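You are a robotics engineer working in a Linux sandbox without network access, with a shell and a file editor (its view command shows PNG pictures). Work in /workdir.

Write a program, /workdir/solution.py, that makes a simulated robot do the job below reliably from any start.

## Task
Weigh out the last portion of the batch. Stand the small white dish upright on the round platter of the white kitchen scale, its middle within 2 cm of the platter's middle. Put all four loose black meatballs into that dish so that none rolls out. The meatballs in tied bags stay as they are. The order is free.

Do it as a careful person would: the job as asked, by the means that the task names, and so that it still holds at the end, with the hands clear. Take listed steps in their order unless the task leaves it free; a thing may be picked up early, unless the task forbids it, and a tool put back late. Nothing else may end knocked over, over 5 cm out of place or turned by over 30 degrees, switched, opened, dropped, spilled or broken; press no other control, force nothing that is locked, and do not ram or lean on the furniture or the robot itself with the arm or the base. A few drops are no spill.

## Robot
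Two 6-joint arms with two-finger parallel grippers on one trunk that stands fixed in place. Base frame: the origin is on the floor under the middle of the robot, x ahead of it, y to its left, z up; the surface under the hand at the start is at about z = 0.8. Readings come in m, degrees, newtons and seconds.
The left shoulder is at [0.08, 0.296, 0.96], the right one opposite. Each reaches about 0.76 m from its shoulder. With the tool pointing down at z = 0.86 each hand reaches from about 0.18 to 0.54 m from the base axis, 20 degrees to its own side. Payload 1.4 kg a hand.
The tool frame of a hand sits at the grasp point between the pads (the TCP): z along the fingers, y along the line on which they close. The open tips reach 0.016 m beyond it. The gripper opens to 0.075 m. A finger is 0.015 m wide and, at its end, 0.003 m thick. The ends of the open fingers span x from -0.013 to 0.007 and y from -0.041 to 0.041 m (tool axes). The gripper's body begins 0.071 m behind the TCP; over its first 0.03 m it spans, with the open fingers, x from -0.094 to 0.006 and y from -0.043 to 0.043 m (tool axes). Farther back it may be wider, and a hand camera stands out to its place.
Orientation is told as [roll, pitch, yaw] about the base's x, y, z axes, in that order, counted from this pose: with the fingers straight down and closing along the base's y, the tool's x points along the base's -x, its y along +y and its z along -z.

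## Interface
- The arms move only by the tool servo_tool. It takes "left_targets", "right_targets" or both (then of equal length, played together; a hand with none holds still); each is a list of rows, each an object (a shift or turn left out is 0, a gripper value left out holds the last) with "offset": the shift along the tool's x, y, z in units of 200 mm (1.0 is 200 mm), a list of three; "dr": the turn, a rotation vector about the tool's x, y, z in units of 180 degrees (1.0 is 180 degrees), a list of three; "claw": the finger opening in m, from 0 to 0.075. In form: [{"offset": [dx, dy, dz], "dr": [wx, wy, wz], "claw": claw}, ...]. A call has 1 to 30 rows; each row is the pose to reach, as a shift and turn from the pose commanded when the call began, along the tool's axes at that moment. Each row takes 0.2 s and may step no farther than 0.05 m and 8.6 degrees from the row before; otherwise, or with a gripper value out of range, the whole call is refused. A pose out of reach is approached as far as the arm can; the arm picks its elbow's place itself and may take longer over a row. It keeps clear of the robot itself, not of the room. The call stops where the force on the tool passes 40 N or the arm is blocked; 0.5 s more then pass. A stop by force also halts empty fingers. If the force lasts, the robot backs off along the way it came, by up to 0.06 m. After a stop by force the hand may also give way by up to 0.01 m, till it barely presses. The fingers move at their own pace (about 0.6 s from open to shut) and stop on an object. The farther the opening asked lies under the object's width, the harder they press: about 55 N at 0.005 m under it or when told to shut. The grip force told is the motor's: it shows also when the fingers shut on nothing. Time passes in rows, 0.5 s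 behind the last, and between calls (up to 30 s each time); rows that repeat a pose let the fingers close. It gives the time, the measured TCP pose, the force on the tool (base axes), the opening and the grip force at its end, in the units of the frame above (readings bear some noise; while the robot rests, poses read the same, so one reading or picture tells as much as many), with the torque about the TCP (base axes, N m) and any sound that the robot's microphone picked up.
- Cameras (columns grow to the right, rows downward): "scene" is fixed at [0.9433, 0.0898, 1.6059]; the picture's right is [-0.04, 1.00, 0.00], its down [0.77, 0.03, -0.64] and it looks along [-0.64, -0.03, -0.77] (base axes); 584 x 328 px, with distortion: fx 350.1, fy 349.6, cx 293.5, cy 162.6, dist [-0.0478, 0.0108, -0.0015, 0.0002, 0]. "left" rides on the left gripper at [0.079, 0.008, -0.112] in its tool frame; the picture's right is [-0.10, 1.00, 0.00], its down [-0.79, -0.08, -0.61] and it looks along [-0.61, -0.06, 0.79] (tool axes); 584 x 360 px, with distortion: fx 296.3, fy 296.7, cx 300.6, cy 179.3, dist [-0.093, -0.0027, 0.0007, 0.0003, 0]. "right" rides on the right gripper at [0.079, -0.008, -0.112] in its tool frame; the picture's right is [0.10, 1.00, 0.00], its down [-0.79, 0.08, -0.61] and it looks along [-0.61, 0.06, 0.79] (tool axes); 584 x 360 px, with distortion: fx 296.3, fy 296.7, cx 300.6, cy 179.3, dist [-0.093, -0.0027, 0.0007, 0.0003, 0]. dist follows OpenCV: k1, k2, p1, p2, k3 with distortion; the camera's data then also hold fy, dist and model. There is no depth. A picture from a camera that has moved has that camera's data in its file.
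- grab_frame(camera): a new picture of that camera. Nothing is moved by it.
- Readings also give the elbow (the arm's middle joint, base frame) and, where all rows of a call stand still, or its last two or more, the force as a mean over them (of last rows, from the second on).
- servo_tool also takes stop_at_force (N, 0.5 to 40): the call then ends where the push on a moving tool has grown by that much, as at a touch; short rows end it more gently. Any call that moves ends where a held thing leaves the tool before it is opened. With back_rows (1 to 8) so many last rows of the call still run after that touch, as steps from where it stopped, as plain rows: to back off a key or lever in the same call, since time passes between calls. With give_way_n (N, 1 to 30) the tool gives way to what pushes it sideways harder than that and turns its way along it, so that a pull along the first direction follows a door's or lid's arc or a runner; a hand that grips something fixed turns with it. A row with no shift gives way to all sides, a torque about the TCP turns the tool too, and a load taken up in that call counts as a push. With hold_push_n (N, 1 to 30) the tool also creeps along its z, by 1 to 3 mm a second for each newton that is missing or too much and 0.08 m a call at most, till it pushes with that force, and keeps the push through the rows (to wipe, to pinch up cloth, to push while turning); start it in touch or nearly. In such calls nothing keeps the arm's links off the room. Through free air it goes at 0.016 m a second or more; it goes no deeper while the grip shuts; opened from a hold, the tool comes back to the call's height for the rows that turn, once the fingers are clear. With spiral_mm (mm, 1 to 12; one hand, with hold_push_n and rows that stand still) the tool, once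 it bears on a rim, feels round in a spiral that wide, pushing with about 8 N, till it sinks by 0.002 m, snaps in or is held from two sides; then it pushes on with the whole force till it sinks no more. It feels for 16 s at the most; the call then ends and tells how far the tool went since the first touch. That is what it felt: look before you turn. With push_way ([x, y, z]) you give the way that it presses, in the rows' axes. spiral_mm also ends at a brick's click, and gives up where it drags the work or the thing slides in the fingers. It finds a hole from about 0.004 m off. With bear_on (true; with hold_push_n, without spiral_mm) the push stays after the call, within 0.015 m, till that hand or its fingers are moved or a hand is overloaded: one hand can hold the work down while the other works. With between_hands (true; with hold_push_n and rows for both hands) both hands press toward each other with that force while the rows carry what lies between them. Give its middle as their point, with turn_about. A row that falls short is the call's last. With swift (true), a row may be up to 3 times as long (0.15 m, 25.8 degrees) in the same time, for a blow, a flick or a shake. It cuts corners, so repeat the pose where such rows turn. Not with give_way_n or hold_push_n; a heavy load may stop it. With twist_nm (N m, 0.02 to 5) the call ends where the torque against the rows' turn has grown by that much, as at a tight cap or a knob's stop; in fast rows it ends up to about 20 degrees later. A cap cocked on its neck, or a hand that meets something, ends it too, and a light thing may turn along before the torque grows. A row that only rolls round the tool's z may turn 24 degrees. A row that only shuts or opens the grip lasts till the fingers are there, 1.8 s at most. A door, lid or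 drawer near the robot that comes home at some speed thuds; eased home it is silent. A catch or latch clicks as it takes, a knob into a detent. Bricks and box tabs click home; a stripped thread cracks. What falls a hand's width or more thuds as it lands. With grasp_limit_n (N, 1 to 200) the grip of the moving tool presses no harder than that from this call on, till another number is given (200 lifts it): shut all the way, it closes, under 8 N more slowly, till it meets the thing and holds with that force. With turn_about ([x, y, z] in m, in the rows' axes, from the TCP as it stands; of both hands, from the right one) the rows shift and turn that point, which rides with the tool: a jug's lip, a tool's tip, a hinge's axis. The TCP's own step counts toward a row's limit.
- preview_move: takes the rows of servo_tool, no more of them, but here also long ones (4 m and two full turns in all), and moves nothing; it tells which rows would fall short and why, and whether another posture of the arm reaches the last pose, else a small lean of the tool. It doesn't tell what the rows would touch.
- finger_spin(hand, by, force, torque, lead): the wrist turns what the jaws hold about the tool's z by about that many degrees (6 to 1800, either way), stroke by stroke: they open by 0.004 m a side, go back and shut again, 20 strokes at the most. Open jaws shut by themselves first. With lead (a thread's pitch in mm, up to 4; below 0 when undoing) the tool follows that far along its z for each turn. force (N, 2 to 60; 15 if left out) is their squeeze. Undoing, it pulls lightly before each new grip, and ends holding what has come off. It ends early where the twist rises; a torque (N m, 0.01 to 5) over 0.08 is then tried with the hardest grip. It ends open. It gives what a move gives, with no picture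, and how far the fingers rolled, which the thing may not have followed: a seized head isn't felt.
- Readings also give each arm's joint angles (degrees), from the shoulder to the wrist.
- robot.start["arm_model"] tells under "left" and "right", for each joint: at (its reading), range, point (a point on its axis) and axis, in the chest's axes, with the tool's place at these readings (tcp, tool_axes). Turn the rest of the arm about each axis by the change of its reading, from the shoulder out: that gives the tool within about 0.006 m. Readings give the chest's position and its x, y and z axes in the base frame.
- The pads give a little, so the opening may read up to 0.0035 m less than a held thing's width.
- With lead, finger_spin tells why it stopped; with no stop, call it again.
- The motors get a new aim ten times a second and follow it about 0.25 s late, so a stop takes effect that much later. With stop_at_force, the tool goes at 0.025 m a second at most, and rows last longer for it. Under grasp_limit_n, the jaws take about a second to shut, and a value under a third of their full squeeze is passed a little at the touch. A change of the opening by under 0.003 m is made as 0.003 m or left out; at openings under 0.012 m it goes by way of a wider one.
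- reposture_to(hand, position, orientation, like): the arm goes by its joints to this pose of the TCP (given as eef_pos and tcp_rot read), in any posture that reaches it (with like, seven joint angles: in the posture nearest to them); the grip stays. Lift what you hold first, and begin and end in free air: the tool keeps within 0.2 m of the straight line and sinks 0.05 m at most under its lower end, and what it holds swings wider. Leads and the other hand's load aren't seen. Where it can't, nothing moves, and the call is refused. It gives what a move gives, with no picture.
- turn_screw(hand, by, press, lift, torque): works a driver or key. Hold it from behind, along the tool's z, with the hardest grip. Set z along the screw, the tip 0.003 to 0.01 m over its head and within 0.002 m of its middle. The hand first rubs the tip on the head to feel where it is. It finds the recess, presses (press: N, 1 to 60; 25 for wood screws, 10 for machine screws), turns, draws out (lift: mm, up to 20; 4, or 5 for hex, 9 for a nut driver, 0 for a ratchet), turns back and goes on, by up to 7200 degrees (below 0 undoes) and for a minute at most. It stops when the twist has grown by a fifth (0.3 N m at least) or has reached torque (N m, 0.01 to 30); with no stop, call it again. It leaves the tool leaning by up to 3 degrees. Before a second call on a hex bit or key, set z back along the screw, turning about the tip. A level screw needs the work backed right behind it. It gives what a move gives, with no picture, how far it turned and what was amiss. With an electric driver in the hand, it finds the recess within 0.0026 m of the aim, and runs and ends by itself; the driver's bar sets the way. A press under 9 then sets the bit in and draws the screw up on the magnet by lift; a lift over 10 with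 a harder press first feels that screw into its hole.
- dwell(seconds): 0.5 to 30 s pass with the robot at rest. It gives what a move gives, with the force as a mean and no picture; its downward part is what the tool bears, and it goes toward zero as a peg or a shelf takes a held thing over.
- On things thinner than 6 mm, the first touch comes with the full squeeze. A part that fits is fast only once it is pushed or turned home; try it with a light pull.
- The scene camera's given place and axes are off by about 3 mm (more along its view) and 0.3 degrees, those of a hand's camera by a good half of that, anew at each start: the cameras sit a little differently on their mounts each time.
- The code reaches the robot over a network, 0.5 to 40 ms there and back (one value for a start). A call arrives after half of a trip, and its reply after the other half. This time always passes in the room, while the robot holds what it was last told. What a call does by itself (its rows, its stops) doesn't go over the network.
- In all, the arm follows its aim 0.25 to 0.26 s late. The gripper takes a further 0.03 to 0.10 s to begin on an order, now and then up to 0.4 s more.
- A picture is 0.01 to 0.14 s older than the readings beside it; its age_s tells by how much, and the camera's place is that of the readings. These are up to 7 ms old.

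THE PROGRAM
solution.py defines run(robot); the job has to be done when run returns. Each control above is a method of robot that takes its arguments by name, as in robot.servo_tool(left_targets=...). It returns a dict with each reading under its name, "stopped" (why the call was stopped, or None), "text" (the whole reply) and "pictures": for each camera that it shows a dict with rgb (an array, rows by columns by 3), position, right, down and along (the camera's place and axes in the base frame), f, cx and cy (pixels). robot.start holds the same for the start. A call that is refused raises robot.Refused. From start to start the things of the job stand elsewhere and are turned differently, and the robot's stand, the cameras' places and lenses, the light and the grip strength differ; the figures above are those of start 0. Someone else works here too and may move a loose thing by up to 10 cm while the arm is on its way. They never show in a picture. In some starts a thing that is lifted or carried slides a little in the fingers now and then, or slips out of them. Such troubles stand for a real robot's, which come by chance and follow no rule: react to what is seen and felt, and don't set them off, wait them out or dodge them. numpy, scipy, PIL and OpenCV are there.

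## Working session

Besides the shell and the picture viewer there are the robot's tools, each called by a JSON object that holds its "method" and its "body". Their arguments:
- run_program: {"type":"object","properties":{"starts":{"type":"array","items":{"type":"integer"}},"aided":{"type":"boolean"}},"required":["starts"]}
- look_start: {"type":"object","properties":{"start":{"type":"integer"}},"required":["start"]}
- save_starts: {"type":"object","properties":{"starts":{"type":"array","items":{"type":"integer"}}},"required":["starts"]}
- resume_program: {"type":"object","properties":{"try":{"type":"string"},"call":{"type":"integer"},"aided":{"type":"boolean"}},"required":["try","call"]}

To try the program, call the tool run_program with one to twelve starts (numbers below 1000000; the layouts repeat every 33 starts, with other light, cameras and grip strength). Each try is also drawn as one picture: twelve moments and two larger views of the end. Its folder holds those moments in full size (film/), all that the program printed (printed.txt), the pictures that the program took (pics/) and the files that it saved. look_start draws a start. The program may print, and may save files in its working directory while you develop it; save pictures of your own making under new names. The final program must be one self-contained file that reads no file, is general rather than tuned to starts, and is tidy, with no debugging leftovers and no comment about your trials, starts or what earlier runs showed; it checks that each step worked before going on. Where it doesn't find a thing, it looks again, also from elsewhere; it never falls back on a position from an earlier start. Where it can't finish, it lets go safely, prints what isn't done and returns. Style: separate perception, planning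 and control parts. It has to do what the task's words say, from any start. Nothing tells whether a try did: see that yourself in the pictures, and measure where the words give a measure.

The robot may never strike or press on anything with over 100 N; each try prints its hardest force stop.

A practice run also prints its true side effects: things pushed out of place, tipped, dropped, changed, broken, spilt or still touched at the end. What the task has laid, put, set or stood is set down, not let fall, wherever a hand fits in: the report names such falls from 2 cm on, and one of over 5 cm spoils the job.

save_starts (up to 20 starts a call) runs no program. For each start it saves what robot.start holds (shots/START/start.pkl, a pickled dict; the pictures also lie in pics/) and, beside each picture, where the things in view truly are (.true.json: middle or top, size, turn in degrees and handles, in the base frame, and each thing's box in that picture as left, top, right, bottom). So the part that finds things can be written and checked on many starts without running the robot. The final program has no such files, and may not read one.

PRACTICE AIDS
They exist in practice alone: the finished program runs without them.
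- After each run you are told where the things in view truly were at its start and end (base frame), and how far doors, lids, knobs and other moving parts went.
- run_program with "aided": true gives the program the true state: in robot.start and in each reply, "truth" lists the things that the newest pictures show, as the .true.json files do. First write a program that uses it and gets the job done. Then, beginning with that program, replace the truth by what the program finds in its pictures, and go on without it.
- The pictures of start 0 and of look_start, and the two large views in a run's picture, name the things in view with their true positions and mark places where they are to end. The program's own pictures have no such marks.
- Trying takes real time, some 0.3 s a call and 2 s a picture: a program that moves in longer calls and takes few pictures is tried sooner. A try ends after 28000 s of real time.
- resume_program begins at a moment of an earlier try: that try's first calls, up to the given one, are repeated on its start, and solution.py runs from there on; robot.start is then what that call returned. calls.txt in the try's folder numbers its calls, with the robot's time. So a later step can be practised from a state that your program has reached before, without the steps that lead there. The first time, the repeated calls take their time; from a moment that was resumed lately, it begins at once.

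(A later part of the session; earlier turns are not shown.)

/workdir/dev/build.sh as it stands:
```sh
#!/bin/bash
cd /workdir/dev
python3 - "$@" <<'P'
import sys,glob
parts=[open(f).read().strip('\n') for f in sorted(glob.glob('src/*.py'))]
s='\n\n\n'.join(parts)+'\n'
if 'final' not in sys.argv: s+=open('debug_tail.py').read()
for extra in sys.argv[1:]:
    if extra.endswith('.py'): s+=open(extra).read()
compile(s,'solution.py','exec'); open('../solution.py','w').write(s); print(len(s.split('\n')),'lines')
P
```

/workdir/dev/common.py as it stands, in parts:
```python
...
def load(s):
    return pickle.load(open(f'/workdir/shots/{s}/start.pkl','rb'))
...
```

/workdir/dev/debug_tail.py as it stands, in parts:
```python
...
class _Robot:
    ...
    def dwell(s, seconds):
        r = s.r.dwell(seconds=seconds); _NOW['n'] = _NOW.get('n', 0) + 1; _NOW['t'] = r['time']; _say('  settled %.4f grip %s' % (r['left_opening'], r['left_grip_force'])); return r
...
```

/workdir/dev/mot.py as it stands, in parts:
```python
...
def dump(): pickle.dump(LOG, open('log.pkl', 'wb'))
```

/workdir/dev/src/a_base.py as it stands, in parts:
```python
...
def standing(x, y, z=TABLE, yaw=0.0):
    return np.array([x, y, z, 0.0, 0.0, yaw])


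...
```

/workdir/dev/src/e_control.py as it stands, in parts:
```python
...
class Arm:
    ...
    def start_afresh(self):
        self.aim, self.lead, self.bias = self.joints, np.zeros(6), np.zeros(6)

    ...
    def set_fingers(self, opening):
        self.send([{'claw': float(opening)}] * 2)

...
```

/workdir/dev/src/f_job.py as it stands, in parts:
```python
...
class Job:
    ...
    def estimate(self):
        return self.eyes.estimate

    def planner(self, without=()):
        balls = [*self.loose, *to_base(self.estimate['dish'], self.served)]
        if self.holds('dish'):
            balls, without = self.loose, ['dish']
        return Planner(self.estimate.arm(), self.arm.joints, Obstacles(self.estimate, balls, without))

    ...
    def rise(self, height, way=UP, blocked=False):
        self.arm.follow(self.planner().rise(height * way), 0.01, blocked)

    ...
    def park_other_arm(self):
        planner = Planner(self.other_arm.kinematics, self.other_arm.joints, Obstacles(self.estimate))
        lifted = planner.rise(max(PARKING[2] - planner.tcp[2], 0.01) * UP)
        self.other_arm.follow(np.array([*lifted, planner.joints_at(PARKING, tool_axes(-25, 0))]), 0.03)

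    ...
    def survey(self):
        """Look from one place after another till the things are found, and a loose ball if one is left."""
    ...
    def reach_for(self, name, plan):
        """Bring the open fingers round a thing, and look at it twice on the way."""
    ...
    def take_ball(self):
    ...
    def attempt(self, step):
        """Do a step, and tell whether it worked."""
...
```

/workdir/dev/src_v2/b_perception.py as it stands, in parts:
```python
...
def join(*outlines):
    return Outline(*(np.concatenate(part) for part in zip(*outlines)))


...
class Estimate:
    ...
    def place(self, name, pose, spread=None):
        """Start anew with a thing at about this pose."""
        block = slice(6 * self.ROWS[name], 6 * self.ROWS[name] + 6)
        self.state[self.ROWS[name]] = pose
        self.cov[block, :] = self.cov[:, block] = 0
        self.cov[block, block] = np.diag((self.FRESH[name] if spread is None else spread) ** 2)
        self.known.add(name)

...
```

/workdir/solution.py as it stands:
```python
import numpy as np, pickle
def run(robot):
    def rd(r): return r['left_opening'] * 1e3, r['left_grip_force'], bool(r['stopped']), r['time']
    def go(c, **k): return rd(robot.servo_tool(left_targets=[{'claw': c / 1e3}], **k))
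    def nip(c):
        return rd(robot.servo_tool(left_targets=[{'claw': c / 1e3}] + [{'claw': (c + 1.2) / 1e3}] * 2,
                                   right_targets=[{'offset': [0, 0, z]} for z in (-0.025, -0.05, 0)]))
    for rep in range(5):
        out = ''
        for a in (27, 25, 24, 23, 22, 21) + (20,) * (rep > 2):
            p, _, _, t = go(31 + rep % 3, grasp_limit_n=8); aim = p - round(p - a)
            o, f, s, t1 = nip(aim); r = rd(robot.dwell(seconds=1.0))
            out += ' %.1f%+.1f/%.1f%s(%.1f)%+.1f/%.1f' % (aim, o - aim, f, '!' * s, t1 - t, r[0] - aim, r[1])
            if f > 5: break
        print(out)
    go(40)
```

{"method": "resume_program", "body": {"try": "033_start5", "call": 59, "aided": true}}

```text
start 5: the program ran to its end; ended at 218 s after 97 calls; force stops 0; side effects: none; picture: runs/048_start5/film.png
truly, at the start (base frame, m): dip dish middle [0.467, 0.264, 0.815], turned -18.0 degrees; scale platter middle [0.515, -0.03, 0.834], turned -90.0 degrees; black meatball middle [0.596, 0.22, 0.814], turned -14.0 degrees; black meatball middle [0.625, 0.165, 0.814], turned -173.0 degrees; black meatball middle [0.589, 0.279, 0.814], turned 145.0 degrees; black meatball middle [0.638, 0.276, 0.815], turned -56.0 degrees; light key middle [0.399, -0.086, 0.828], slid to -0.0 (shut 0.0, open 0.001); tare key middle [0.399, -0.064, 0.828], slid to -0.0 (shut 0.0, open 0.001); power key middle [0.399, -0.042, 0.828], slid to -0.0 (shut 0.0, open 0.001); zip bag of flour middle [0.593, -0.48, 0.828], turned -76.0 degrees; zip bag of flour middle [0.601, -0.486, 0.82], turned -83.0 degrees; zip bag of flour middle [0.609, -0.492, 0.812], turned -93.0 degrees; kitchen scale middle [0.48, -0.03, 0.816],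 turned -90.0 degrees; zip bag of flour middle [0.617, -0.496, 0.804], turned -86.0 degrees; tied meatball bag middle [0.712, -0.217, 0.839], turned -90.0 degrees; pack of plastic bags middle [0.719, -0.363, 0.811], turned -92.0 degrees
truly, at the end (base frame, m): dip dish middle [0.515, -0.034, 0.853], turned -127.0 degrees; scale platter middle [0.515, -0.03, 0.834], turned -90.0 degrees; black meatball middle [0.597, 0.22, 0.814], turned -10.0 degrees; black meatball middle [0.529, -0.045, 0.86], turned -138.0 degrees; black meatball middle [0.588, 0.279, 0.814], turned 145.0 degrees; black meatball middle [0.637, 0.276, 0.814], turned -56.0 degrees; steel tray middle [0.709, 0.23, 0.824], turned -93.0 degrees; kitchen scale middle [0.48, -0.03, 0.816], turned -90.0 degrees; power key middle [0.399, -0.042, 0.828], slid to -0.0 (shut 0.0, open 0.001); tare key middle [0.399, -0.064, 0.828], slid to -0.0 (shut 0.0, open 0.001); open plastic bag middle [0.753, -0.08, 0.833]; vermicelli pack middle [0.944, 0.248, 0.828], turned -87.0 degrees; soy sauce bottle middle [0.924, 0.108, 0.881], turned -65.0 degrees; light key middle [0.399, -0.086, 0.828], slid to -0.0 (shut 0.0, open 0.001); vermicelli pack middle [0.939, 0.345, 0.83], turned -91.0 degrees; zip bag of flour middle [0.593, -0.48, 0.828], turned -76.0 degrees
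truly, parts that move: light key slides from 0 (shut) to 1 (open) mm: -0 at the start, -0 to -0 on the way, -0 at the end; tare key slides from 0 (shut) to 1 (open) mm: -0 at the start, -0 to -0 on the way, -0 at the end; power key slides from 0 (shut) to 1 (open) mm: -0 at the start, -0 to -0 on the way, -0 at the end
 26.5+0.0/0.1(1.2)+0.0/0.1 24.5+2.0/0.1(1.1)+2.0/0.0 24.5+0.2/0.3(1.6)+0.2/1.5 22.7+1.3/1.0(1.7)+1.3/1.6 22.0+0.6/3.1(1.6)+0.6/2.8 20.5+1.6/3.6(1.6)+1.7/3.9
 27.2+1.0/0.1(1.1)+1.0/0.1 25.2+3.0/0.1(1.1)+3.0/0.1 24.2+1.1/0.6(1.6)+1.1/0.3 23.3-0.3/2.8(1.7)-0.1/2.2 22.2+0.7/2.4(1.7)+0.8/2.7 21.0+1.4/2.9(1.6)+1.4/3.5
 27.4+2.0/0.1(1.1)+2.0/0.0 25.4+0.0/0.1(1.6)+0.0/0.4 23.5+0.7/1.2(1.7)+0.7/1.3 23.2-0.3/2.0(1.6)-0.2/2.1 22.0+0.8/2.6(1.6)+0.9/2.8 20.9+0.3/6.1(1.7)+0.1/5.8
 27.0+0.0/0.1(1.1)+0.0/0.1 25.0+0.1/0.6(1.6)+0.1/0.5 24.1+0.1/1.1(1.7)+0.1/1.2 23.3+1.2/0.6(1.7)+1.2/0.9 22.5+1.3/0.9(1.6)+1.3/1.7 20.8+1.4/3.1(1.6)+1.4/3.2 20.2+0.7/7.3(1.7)+0.4/6.5
 26.6+1.0/0.0(1.1)+1.0/0.1 24.6+0.1/0.6(1.6)+0.1/1.1 23.7+0.3/1.2(1.7)+0.3/0.8 23.0+3.0/0.0(1.7)+3.0/0.0 22.0+0.2/3.1(1.6)+0.2/3.4 21.2+1.2/2.4(1.6)+1.2/2.5 20.4+1.4/3.4(1.7)+1.4/4.2
```

```bash
cd /workdir/dev; cat > x_grip.py <<'P'
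def _grips(self):
    robot, out, rnd = self.arm.robot, [], np.random.default_rng(1)
    def rd(r): return r['left_opening'] * 1e3, r['left_grip_force'], bool(r['stopped']), r['time']
    def go(c, **k): return rd(robot.servo_tool(left_targets=[{'claw': c / 1e3}], **k))
    widths = []
    for k in range(14):
        o, f, s, t = go(36 + 2 * rnd.random(), grasp_limit_n=8); tries = []
        step = round(o - 28.5 + (k > 0) * (k % 2))
        for n in range(8):
            aim = o - step
            o, f, s, t1 = go(aim + 0.35); tries.append((aim, o, f, s, t1 - t))
            if f >= 2.0 or o < 18: break
            o, _, s, t = go(o + 4); step = 6
        r = rd(robot.dwell(seconds=1.5)); out.append((tries, r))
        widths.append(r[0] + 1.45 * max((r[1] + f) / 2, 0.3) ** 0.65)
        if len(widths) > 2 and max(widths[-2:]) < np.median(widths[:3]) - 3: break
    self.arm.start_afresh(); self.arm.set_fingers(0.036)
    return out
def _test(self):
    self.park_other_arm(); self.survey(); res = []
    balls = list(self.loose)
    for i, b in enumerate(balls):
        try:
            self.loose = [x for x in balls if x is not b]
            self.estimate.place('ball', standing(*b))
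            self.reach_for('ball', lambda: self.planner().take_ball(self.estimate['ball'][:3]))
            res.append(_grips(self))
            self.rise(0.06); self.survey()
        except Setback as e: print(e); self.attempt(self.withdraw)
    _pk.dump(res, open('grips.pkl', 'wb'))
Job.run = _test
P
cat > t_grip3.py <<'P'
import glob,pickle,sys,numpy as np
N=0;FF=[];P=[]
for f in sorted(glob.glob(f'/workdir/runs/{sys.argv[1]}*/grips.pkl')):
    for g in pickle.load(open(f,'rb')):
        F=np.array([(t[-1][2]+r[1])/2 for t,r in g]); w=np.array([r[0] for t,r in g])+1.45*np.maximum(F,.3)**.65; N+=len(g); FF+=list(F)
        print(f.split('/')[-2][4:],len(g),'w %.1f..%.1f'%(np.median(w[:3]),np.median(w[-3:])),'F %.1f %.1f %.1f'%tuple(np.percentile(F,[0,50,100])))
        for i,(t,r) in enumerate(g):
            P+=[(x[1]-x[0],x[2]) for x in t]
            odd=any(x[3] or x[4]>1.9 or not -0.35<x[1]-x[0]-x[2]/5.5<0.5 for x in t) or abs(r[0]-t[-1][1])>.3 or (i and w[i]<np.median(w[max(i-3,0):i])-1.3)
            if odd: print('     ',i,' '.join('%.1f%+.1f/%.1f%s(%.1f)'%(x[0],x[1]-x[0],x[2],'!'*x[3],x[4]) for x in t),'> %.1f/%.1f'%r[:2])
print(N,'grips; F pct',np.percentile(FF,[0,5,25,50,75,95,100]).round(1),len(P),'probes')
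P
./build.sh x_grip.py
```

```text
1441 lines
```

{"method": "run_program", "body": {"starts": [5,14,17,23,6,16], "aided": true}}

```text
start 5: the program ran to its end; ended at 814 s after 791 calls; force stops 0; side effects: meatball broken; meatball broken; picture: runs/049_start5/film.png
truly, at the start (base frame, m): dip dish middle [0.467, 0.264, 0.815], turned -18.0 degrees; scale platter middle [0.515, -0.03, 0.834], turned -90.0 degrees; black meatball middle [0.596, 0.22, 0.814], turned -14.0 degrees; black meatball middle [0.625, 0.165, 0.814], turned -173.0 degrees; black meatball middle [0.589, 0.279, 0.814], turned 145.0 degrees; black meatball middle [0.638, 0.276, 0.815], turned -56.0 degrees; light key middle [0.399, -0.086, 0.828], slid to -0.0 (shut 0.0, open 0.001); tare key middle [0.399, -0.064, 0.828], slid to -0.0 (shut 0.0, open 0.001); power key middle [0.399, -0.042, 0.828], slid to -0.0 (shut 0.0, open 0.001); zip bag of flour middle [0.593, -0.48, 0.828], turned -76.0 degrees; zip bag of flour middle [0.601, -0.486, 0.82], turned -83.0 degrees; zip bag of flour middle [0.609, -0.492, 0.812], turned -93.0 degrees; kitchen scale middle [0.48, -0.03, 0.816], turned -90.0 degrees; zip bag of flour middle [0.617, -0.496, 0.804], turned -86.0 degrees; tied meatball bag middle [0.712, -0.217, 0.839], turned -90.0 degrees; pack of plastic bags middle [0.719, -0.363, 0.811], turned -92.0 degrees
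truly, at the end (base frame, m): dip dish middle [0.467, 0.264, 0.815], turned -18.0 degrees; scale platter middle [0.515, -0.03, 0.834], turned -90.0 degrees; black meatball middle [0.597, 0.219, 0.814], turned -9.0 degrees; black meatball middle [0.627, 0.163, 0.814], turned -156.0 degrees; black meatball middle [0.588, 0.281, 0.814], turned 149.0 degrees; black meatball middle [0.637, 0.276, 0.814], turned -50.0 degrees; power key middle [0.399, -0.042, 0.828], slid to -0.0 (shut 0.0, open 0.001); tare key middle [0.399, -0.064, 0.828], slid to -0.0 (shut 0.0, open 0.001); kitchen scale middle [0.48, -0.03, 0.816], turned -90.0 degrees; light key middle [0.399, -0.086, 0.828], slid to -0.0 (shut 0.0, open 0.001); zip bag of flour middle [0.593, -0.48, 0.828], turned -76.0 degrees; zip bag of flour middle [0.601, -0.486, 0.82], turned -83.0 degrees; zip bag of flour middle [0.609, -0.492, 0.812], turned -93.0 degrees; zip bag of flour middle [0.617, -0.496, 0.804], turned -86.0 degrees; steel tray middle [0.709, 0.23, 0.824], turned -93.0 degrees
truly, parts that move: light key slides from 0 (shut) to 1 (open) mm: -0 at the start, -0 to -0 on the way, -0 at the end; tare key slides from 0 (shut) to 1 (open) mm: -0 at the start, -0 to -0 on the way, -0 at the end; power key slides from 0 (shut) to 1 (open) mm: -0 at the start, -0 to -0 on the way, -0 at the end

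start 14: the program ran to its end; ended at 876 s after 822 calls; force stops 0; side effects: meatball broken; picture: runs/049_start14/film.png
truly, at the start (base frame, m): dip dish middle [0.383, 0.105, 0.815], turned 90.0 degrees; scale platter middle [0.465, -0.03, 0.834], turned -90.0 degrees; black meatball middle [0.546, 0.22, 0.814], turned -14.0 degrees; black meatball middle [0.575, 0.165, 0.814], turned -173.0 degrees; black meatball middle [0.539, 0.279, 0.814], turned 145.0 degrees; black meatball middle [0.588, 0.276, 0.815], turned -56.0 degrees; light key middle [0.349, -0.086, 0.828], slid to -0.0 (shut 0.0, open 0.001); zip bag of flour middle [0.543, -0.48, 0.828], turned -76.0 degrees; tare key middle [0.349, -0.064, 0.828], slid to -0.0 (shut 0.0, open 0.001); zip bag of flour middle [0.551, -0.486, 0.82], turned -83.0 degrees; zip bag of flour middle [0.559, -0.492, 0.812], turned -93.0 degrees; power key middle [0.349, -0.042, 0.828], slid to -0.0 (shut 0.0, open 0.001); zip bag of flour middle [0.567, -0.496, 0.804], turned -86.0 degrees; kitchen scale middle [0.43, -0.03, 0.816], turned -90.0 degrees; tied meatball bag middle [0.662, -0.217, 0.839], turned -90.0 degrees; pack of plastic bags middle [0.669, -0.363, 0.811], turned -92.0 degrees
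truly, at the end (base frame, m): dip dish middle [0.383, 0.105, 0.815], turned 90.0 degrees; scale platter middle [0.465, -0.03, 0.834], turned -90.0 degrees; black meatball middle [0.547, 0.219, 0.814], turned -19.0 degrees; black meatball middle [0.575, 0.164, 0.814], turned -170.0 degrees; black meatball middle [0.538, 0.279, 0.814], turned 146.0 degrees; black meatball middle [0.586, 0.275, 0.814], turned -56.0 degrees; power key middle [0.349, -0.042, 0.828], slid to -0.0 (shut 0.0, open 0.001); kitchen scale middle [0.43, -0.03, 0.816], turned -90.0 degrees; tare key middle [0.349, -0.064, 0.828], slid to -0.0 (shut 0.0, open 0.001); light key middle [0.349, -0.086, 0.828], slid to -0.0 (shut 0.0, open 0.001); zip bag of flour middle [0.543, -0.48, 0.828], turned -76.0 degrees; zip bag of flour middle [0.551, -0.486, 0.82], turned -83.0 degrees; zip bag of flour middle [0.559, -0.492, 0.812], turned -93.0 degrees; steel tray middle [0.659, 0.23, 0.824], turned -93.0 degrees; pack of plastic bags middle [0.669, -0.363, 0.811], turned -92.0 degrees
truly, parts that move: light key slides from 0 (shut) to 1 (open) mm: -0 at the start, -0 to -0 on the way, -0 at the end; tare key slides from 0 (shut) to 1 (open) mm: -0 at the start, -0 to -0 on the way, -0 at the end; power key slides from 0 (shut) to 1 (open) mm: -0 at the start, -0 to -0 on the way, -0 at the end

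start 17: the program ran to its end; ended at 665 s after 631 calls; force stops 0; side effects: meatball broken; meatball broken; picture: runs/049_start17/film.png
truly, at the start (base frame, m): dip dish middle [0.39, 0.253, 0.815], turned -49.0 degrees; scale platter middle [0.465, -0.08, 0.834], turned -90.0 degrees; black meatball middle [0.546, 0.17, 0.814], turned -14.0 degrees; black meatball middle [0.575, 0.115, 0.814], turned -173.0 degrees; black meatball middle [0.539, 0.229, 0.814], turned 145.0 degrees; black meatball middle [0.588, 0.226, 0.815], turned -56.0 degrees; light key middle [0.349, -0.136, 0.828], slid to -0.0 (shut 0.0, open 0.001); tare key middle [0.349, -0.114, 0.828], slid to -0.0 (shut 0.0, open 0.001); power key middle [0.349, -0.092, 0.828], slid to -0.0 (shut 0.0, open 0.001); kitchen scale middle [0.43, -0.08, 0.816], turned -90.0 degrees; tied meatball bag middle [0.662, -0.267, 0.839], turned -90.0 degrees; zip bag of flour middle [0.543, -0.53, 0.828], turned -76.0 degrees; zip bag of flour middle [0.551, -0.536, 0.82], turned -83.0 degrees; zip bag of flour middle [0.559, -0.542, 0.812], turned -93.0 degrees; pack of plastic bags middle [0.669, -0.413, 0.811], turned -92.0 degrees; zip bag of flour middle [0.567, -0.546, 0.804], turned -86.0 degrees
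truly, at the end (base frame, m): dip dish middle [0.39, 0.253, 0.815], turned -49.0 degrees; scale platter middle [0.465, -0.08, 0.834], turned -90.0 degrees; black meatball middle [0.546, 0.17, 0.814], turned -14.0 degrees; black meatball middle [0.576, 0.113, 0.814], turned -163.0 degrees; black meatball middle [0.538, 0.229, 0.814], turned 153.0 degrees; black meatball middle [0.586, 0.227, 0.814], turned -55.0 degrees; power key middle [0.349, -0.092, 0.828], slid to -0.0 (shut 0.0, open 0.001); kitchen scale middle [0.43, -0.08, 0.816], turned -90.0 degrees; tare key middle [0.349, -0.114, 0.828], slid to -0.0 (shut 0.0, open 0.001); light key middle [0.349, -0.136, 0.828], slid to -0.0 (shut 0.0, open 0.001); zip bag of flour middle [0.543, -0.53, 0.828], turned -76.0 degrees; zip bag of flour middle [0.551, -0.536, 0.82], turned -83.0 degrees; steel tray middle [0.659, 0.181, 0.824], turned -93.0 degrees; zip bag of flour middle [0.559, -0.542, 0.812], turned -93.0 degrees; zip bag of flour middle [0.567, -0.546, 0.804], turned -86.0 degrees; pack of plastic bags middle [0.669, -0.413, 0.811], turned -92.0 degrees
truly, parts that move: light key slides from 0 (shut) to 1 (open) mm: -0 at the start, -0 to -0 on the way, -0 at the end; tare key slides from 0 (shut) to 1 (open) mm: -0 at the start, -0 to -0 on the way, -0 at the end; power key slides from 0 (shut) to 1 (open) mm: -0 at the start, -0 to -0 on the way, -0 at the end
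a pose is out of reach

start 23: the program ran to its end; ended at 850 s after 793 calls; force stops 0; side effects: meatball broken; meatball broken; meatball broken; meatball broken; picture: runs/049_start23/film.png
truly, at the start (base frame, m): dip dish middle [0.334, 0.161, 0.815], turned 60.0 degrees; scale platter middle [0.465, -0.08, 0.834], turned -90.0 degrees; black meatball middle [0.546, 0.17, 0.814], turned -14.0 degrees; black meatball middle [0.575, 0.115, 0.814], turned -173.0 degrees; black meatball middle [0.539, 0.229, 0.814], turned 145.0 degrees; black meatball middle [0.588, 0.226, 0.815], turned -56.0 degrees; light key middle [0.349, -0.136, 0.828], slid to -0.0 (shut 0.0, open 0.001); tare key middle [0.349, -0.114, 0.828], slid to -0.0 (shut 0.0, open 0.001); power key middle [0.349, -0.092, 0.828], slid to -0.0 (shut 0.0, open 0.001); kitchen scale middle [0.43, -0.08, 0.816], turned -90.0 degrees; tied meatball bag middle [0.662, -0.267, 0.839], turned -90.0 degrees; zip bag of flour middle [0.543, -0.53, 0.828], turned -76.0 degrees; zip bag of flour middle [0.551, -0.536, 0.82], turned -83.0 degrees; zip bag of flour middle [0.559, -0.542, 0.812], turned -93.0 degrees; pack of plastic bags middle [0.669, -0.413, 0.811], turned -92.0 degrees; zip bag of flour middle [0.567, -0.546, 0.804], turned -86.0 degrees
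truly, at the end (base frame, m): dip dish middle [0.334, 0.161, 0.815], turned 60.0 degrees; scale platter middle [0.465, -0.08, 0.834], turned -90.0 degrees; black meatball middle [0.547, 0.17, 0.814], turned -17.0 degrees; black meatball middle [0.577, 0.116, 0.814], turned -169.0 degrees; black meatball middle [0.537, 0.232, 0.814], turned 150.0 degrees; black meatball middle [0.585, 0.227, 0.814], turned -53.0 degrees; power key middle [0.349, -0.092, 0.828], slid to -0.0 (shut 0.0, open 0.001); kitchen scale middle [0.43, -0.08, 0.816], turned -90.0 degrees; light key middle [0.349, -0.136, 0.828], slid to -0.0 (shut 0.0, open 0.001); tare key middle [0.349, -0.114, 0.828], slid to -0.0 (shut 0.0, open 0.001); zip bag of flour middle [0.543, -0.53, 0.828], turned -76.0 degrees; zip bag of flour middle [0.551, -0.536, 0.82], turned -83.0 degrees; steel tray middle [0.659, 0.18, 0.824], turned -93.0 degrees; zip bag of flour middle [0.559, -0.542, 0.812], turned -93.0 degrees; zip bag of flour middle [0.567, -0.546, 0.804], turned -86.0 degrees; pack of plastic bags middle [0.669, -0.413, 0.811], turned -92.0 degrees
truly, parts that move: light key slides from 0 (shut) to 1 (open) mm: -0 at the start, -0 to -0 on the way, -0 at the end; tare key slides from 0 (shut) to 1 (open) mm: -0 at the start, -0 to -0 on the way, -0 at the end; power key slides from 0 (shut) to 1 (open) mm: -0 at the start, -0 to -0 on the way, -0 at the end

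start 6: the program ran to its end; ended at 547 s after 490 calls; force stops 0; side effects: none; picture: runs/049_start6/film.png
truly, at the start (base frame, m): dip dish middle [0.47, 0.114, 0.815], turned 171.0 degrees; scale platter middle [0.515, -0.08, 0.834], turned -90.0 degrees; black meatball middle [0.596, 0.17, 0.814], turned -14.0 degrees; black meatball middle [0.625, 0.115, 0.814], turned -173.0 degrees; black meatball middle [0.589, 0.229, 0.814], turned 145.0 degrees; black meatball middle [0.638, 0.226, 0.815], turned -56.0 degrees; power key middle [0.399, -0.092, 0.828], slid to -0.0 (shut 0.0, open 0.001); tare key middle [0.399, -0.114, 0.828], slid to -0.0 (shut 0.0, open 0.001); light key middle [0.399, -0.136, 0.828], slid to -0.0 (shut 0.0, open 0.001); kitchen scale middle [0.48, -0.08, 0.816], turned -90.0 degrees; steel tray middle [0.709, 0.18, 0.825], turned -93.0 degrees
truly, at the end (base frame, m): dip dish middle [0.47, 0.114, 0.815], turned 171.0 degrees; scale platter middle [0.515, -0.08, 0.834], turned -90.0 degrees; black meatball middle [0.596, 0.166, 0.814], turned -12.0 degrees; black meatball middle [0.624, 0.115, 0.814], turned -172.0 degrees; black meatball middle [0.588, 0.23, 0.814], turned 150.0 degrees; black meatball middle [0.636, 0.225, 0.814], turned -56.0 degrees; power key middle [0.399, -0.092, 0.828], slid to -0.0 (shut 0.0, open 0.001); kitchen scale middle [0.48, -0.08, 0.816], turned -90.0 degrees; tare key middle [0.399, -0.114, 0.828], slid to -0.0 (shut 0.0, open 0.001); light key middle [0.399, -0.136, 0.828], slid to -0.0 (shut 0.0, open 0.001); zip bag of flour middle [0.593, -0.53, 0.828], turned -76.0 degrees; steel tray middle [0.709, 0.18, 0.824], turned -93.0 degrees; zip bag of flour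 middle [0.601, -0.536, 0.82], turned -83.0 degrees; zip bag of flour middle [0.609, -0.542, 0.812], turned -93.0 degrees; zip bag of flour middle [0.617, -0.546, 0.804], turned -86.0 degrees
truly, parts that move: power key slides from 0 (shut) to 1 (open) mm: -0 at the start, -0 to -0 on the way, -0 at the end; tare key slides from 0 (shut) to 1 (open) mm: -0 at the start, -0 to -0 on the way, -0 at the end; light key slides from 0 (shut) to 1 (open) mm: -0 at the start, -0 to -0 on the way, -0 at the end

start 16: the program ran to its end; ended at 741 s after 703 calls; force stops 0; side effects: none; picture: runs/049_start16/film.png
truly, at the start (base frame, m): dip dish middle [0.426, 0.128, 0.815], turned -103.0 degrees; scale platter middle [0.465, -0.08, 0.834], turned -90.0 degrees; black meatball middle [0.546, 0.17, 0.814], turned -14.0 degrees; black meatball middle [0.575, 0.115, 0.814], turned -173.0 degrees; black meatball middle [0.539, 0.229, 0.814], turned 145.0 degrees; black meatball middle [0.588, 0.226, 0.815], turned -56.0 degrees; light key middle [0.349, -0.136, 0.828], slid to -0.0 (shut 0.0, open 0.001); tare key middle [0.349, -0.114, 0.828], slid to -0.0 (shut 0.0, open 0.001); power key middle [0.349, -0.092, 0.828], slid to -0.0 (shut 0.0, open 0.001); kitchen scale middle [0.43, -0.08, 0.816], turned -90.0 degrees; tied meatball bag middle [0.662, -0.267, 0.839], turned -90.0 degrees; zip bag of flour middle [0.543, -0.53, 0.828], turned -76.0 degrees; zip bag of flour middle [0.551, -0.536, 0.82], turned -83.0 degrees; zip bag of flour middle [0.559, -0.542, 0.812], turned -93.0 degrees; pack of plastic bags middle [0.669, -0.413, 0.811], turned -92.0 degrees; zip bag of flour middle [0.567, -0.546, 0.804], turned -86.0 degrees
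truly, at the end (base frame, m): dip dish middle [0.426, 0.128, 0.815], turned -103.0 degrees; scale platter middle [0.465, -0.08, 0.834], turned -90.0 degrees; black meatball middle [0.547, 0.17, 0.814], turned -17.0 degrees; black meatball middle [0.574, 0.113, 0.814], turned -168.0 degrees; black meatball middle [0.539, 0.228, 0.814], turned 147.0 degrees; black meatball middle [0.589, 0.227, 0.814], turned -56.0 degrees; power key middle [0.349, -0.092, 0.828], slid to -0.0 (shut 0.0, open 0.001); kitchen scale middle [0.43, -0.08, 0.816], turned -90.0 degrees; light key middle [0.349, -0.136, 0.828], slid to -0.0 (shut 0.0, open 0.001); tare key middle [0.349, -0.114, 0.828], slid to -0.0 (shut 0.0, open 0.001); zip bag of flour middle [0.543, -0.53, 0.828], turned -76.0 degrees; zip bag of flour middle [0.551, -0.536, 0.82], turned -83.0 degrees; steel tray middle [0.659, 0.181, 0.824], turned -93.0 degrees; zip bag of flour middle [0.559, -0.542, 0.812], turned -93.0 degrees; zip bag of flour middle [0.567, -0.546, 0.804], turned -86.0 degrees; pack of plastic bags middle [0.669, -0.413, 0.811], turned -92.0 degrees
truly, parts that move: light key slides from 0 (shut) to 1 (open) mm: -0 at the start, -0 to -0 on the way, -0 at the end; tare key slides from 0 (shut) to 1 (open) mm: -0 at the start, -0 to -0 on the way, -0 at the end; power key slides from 0 (shut) to 1 (open) mm: -0 at the start, -0 to -0 on the way, -0 at the end
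```

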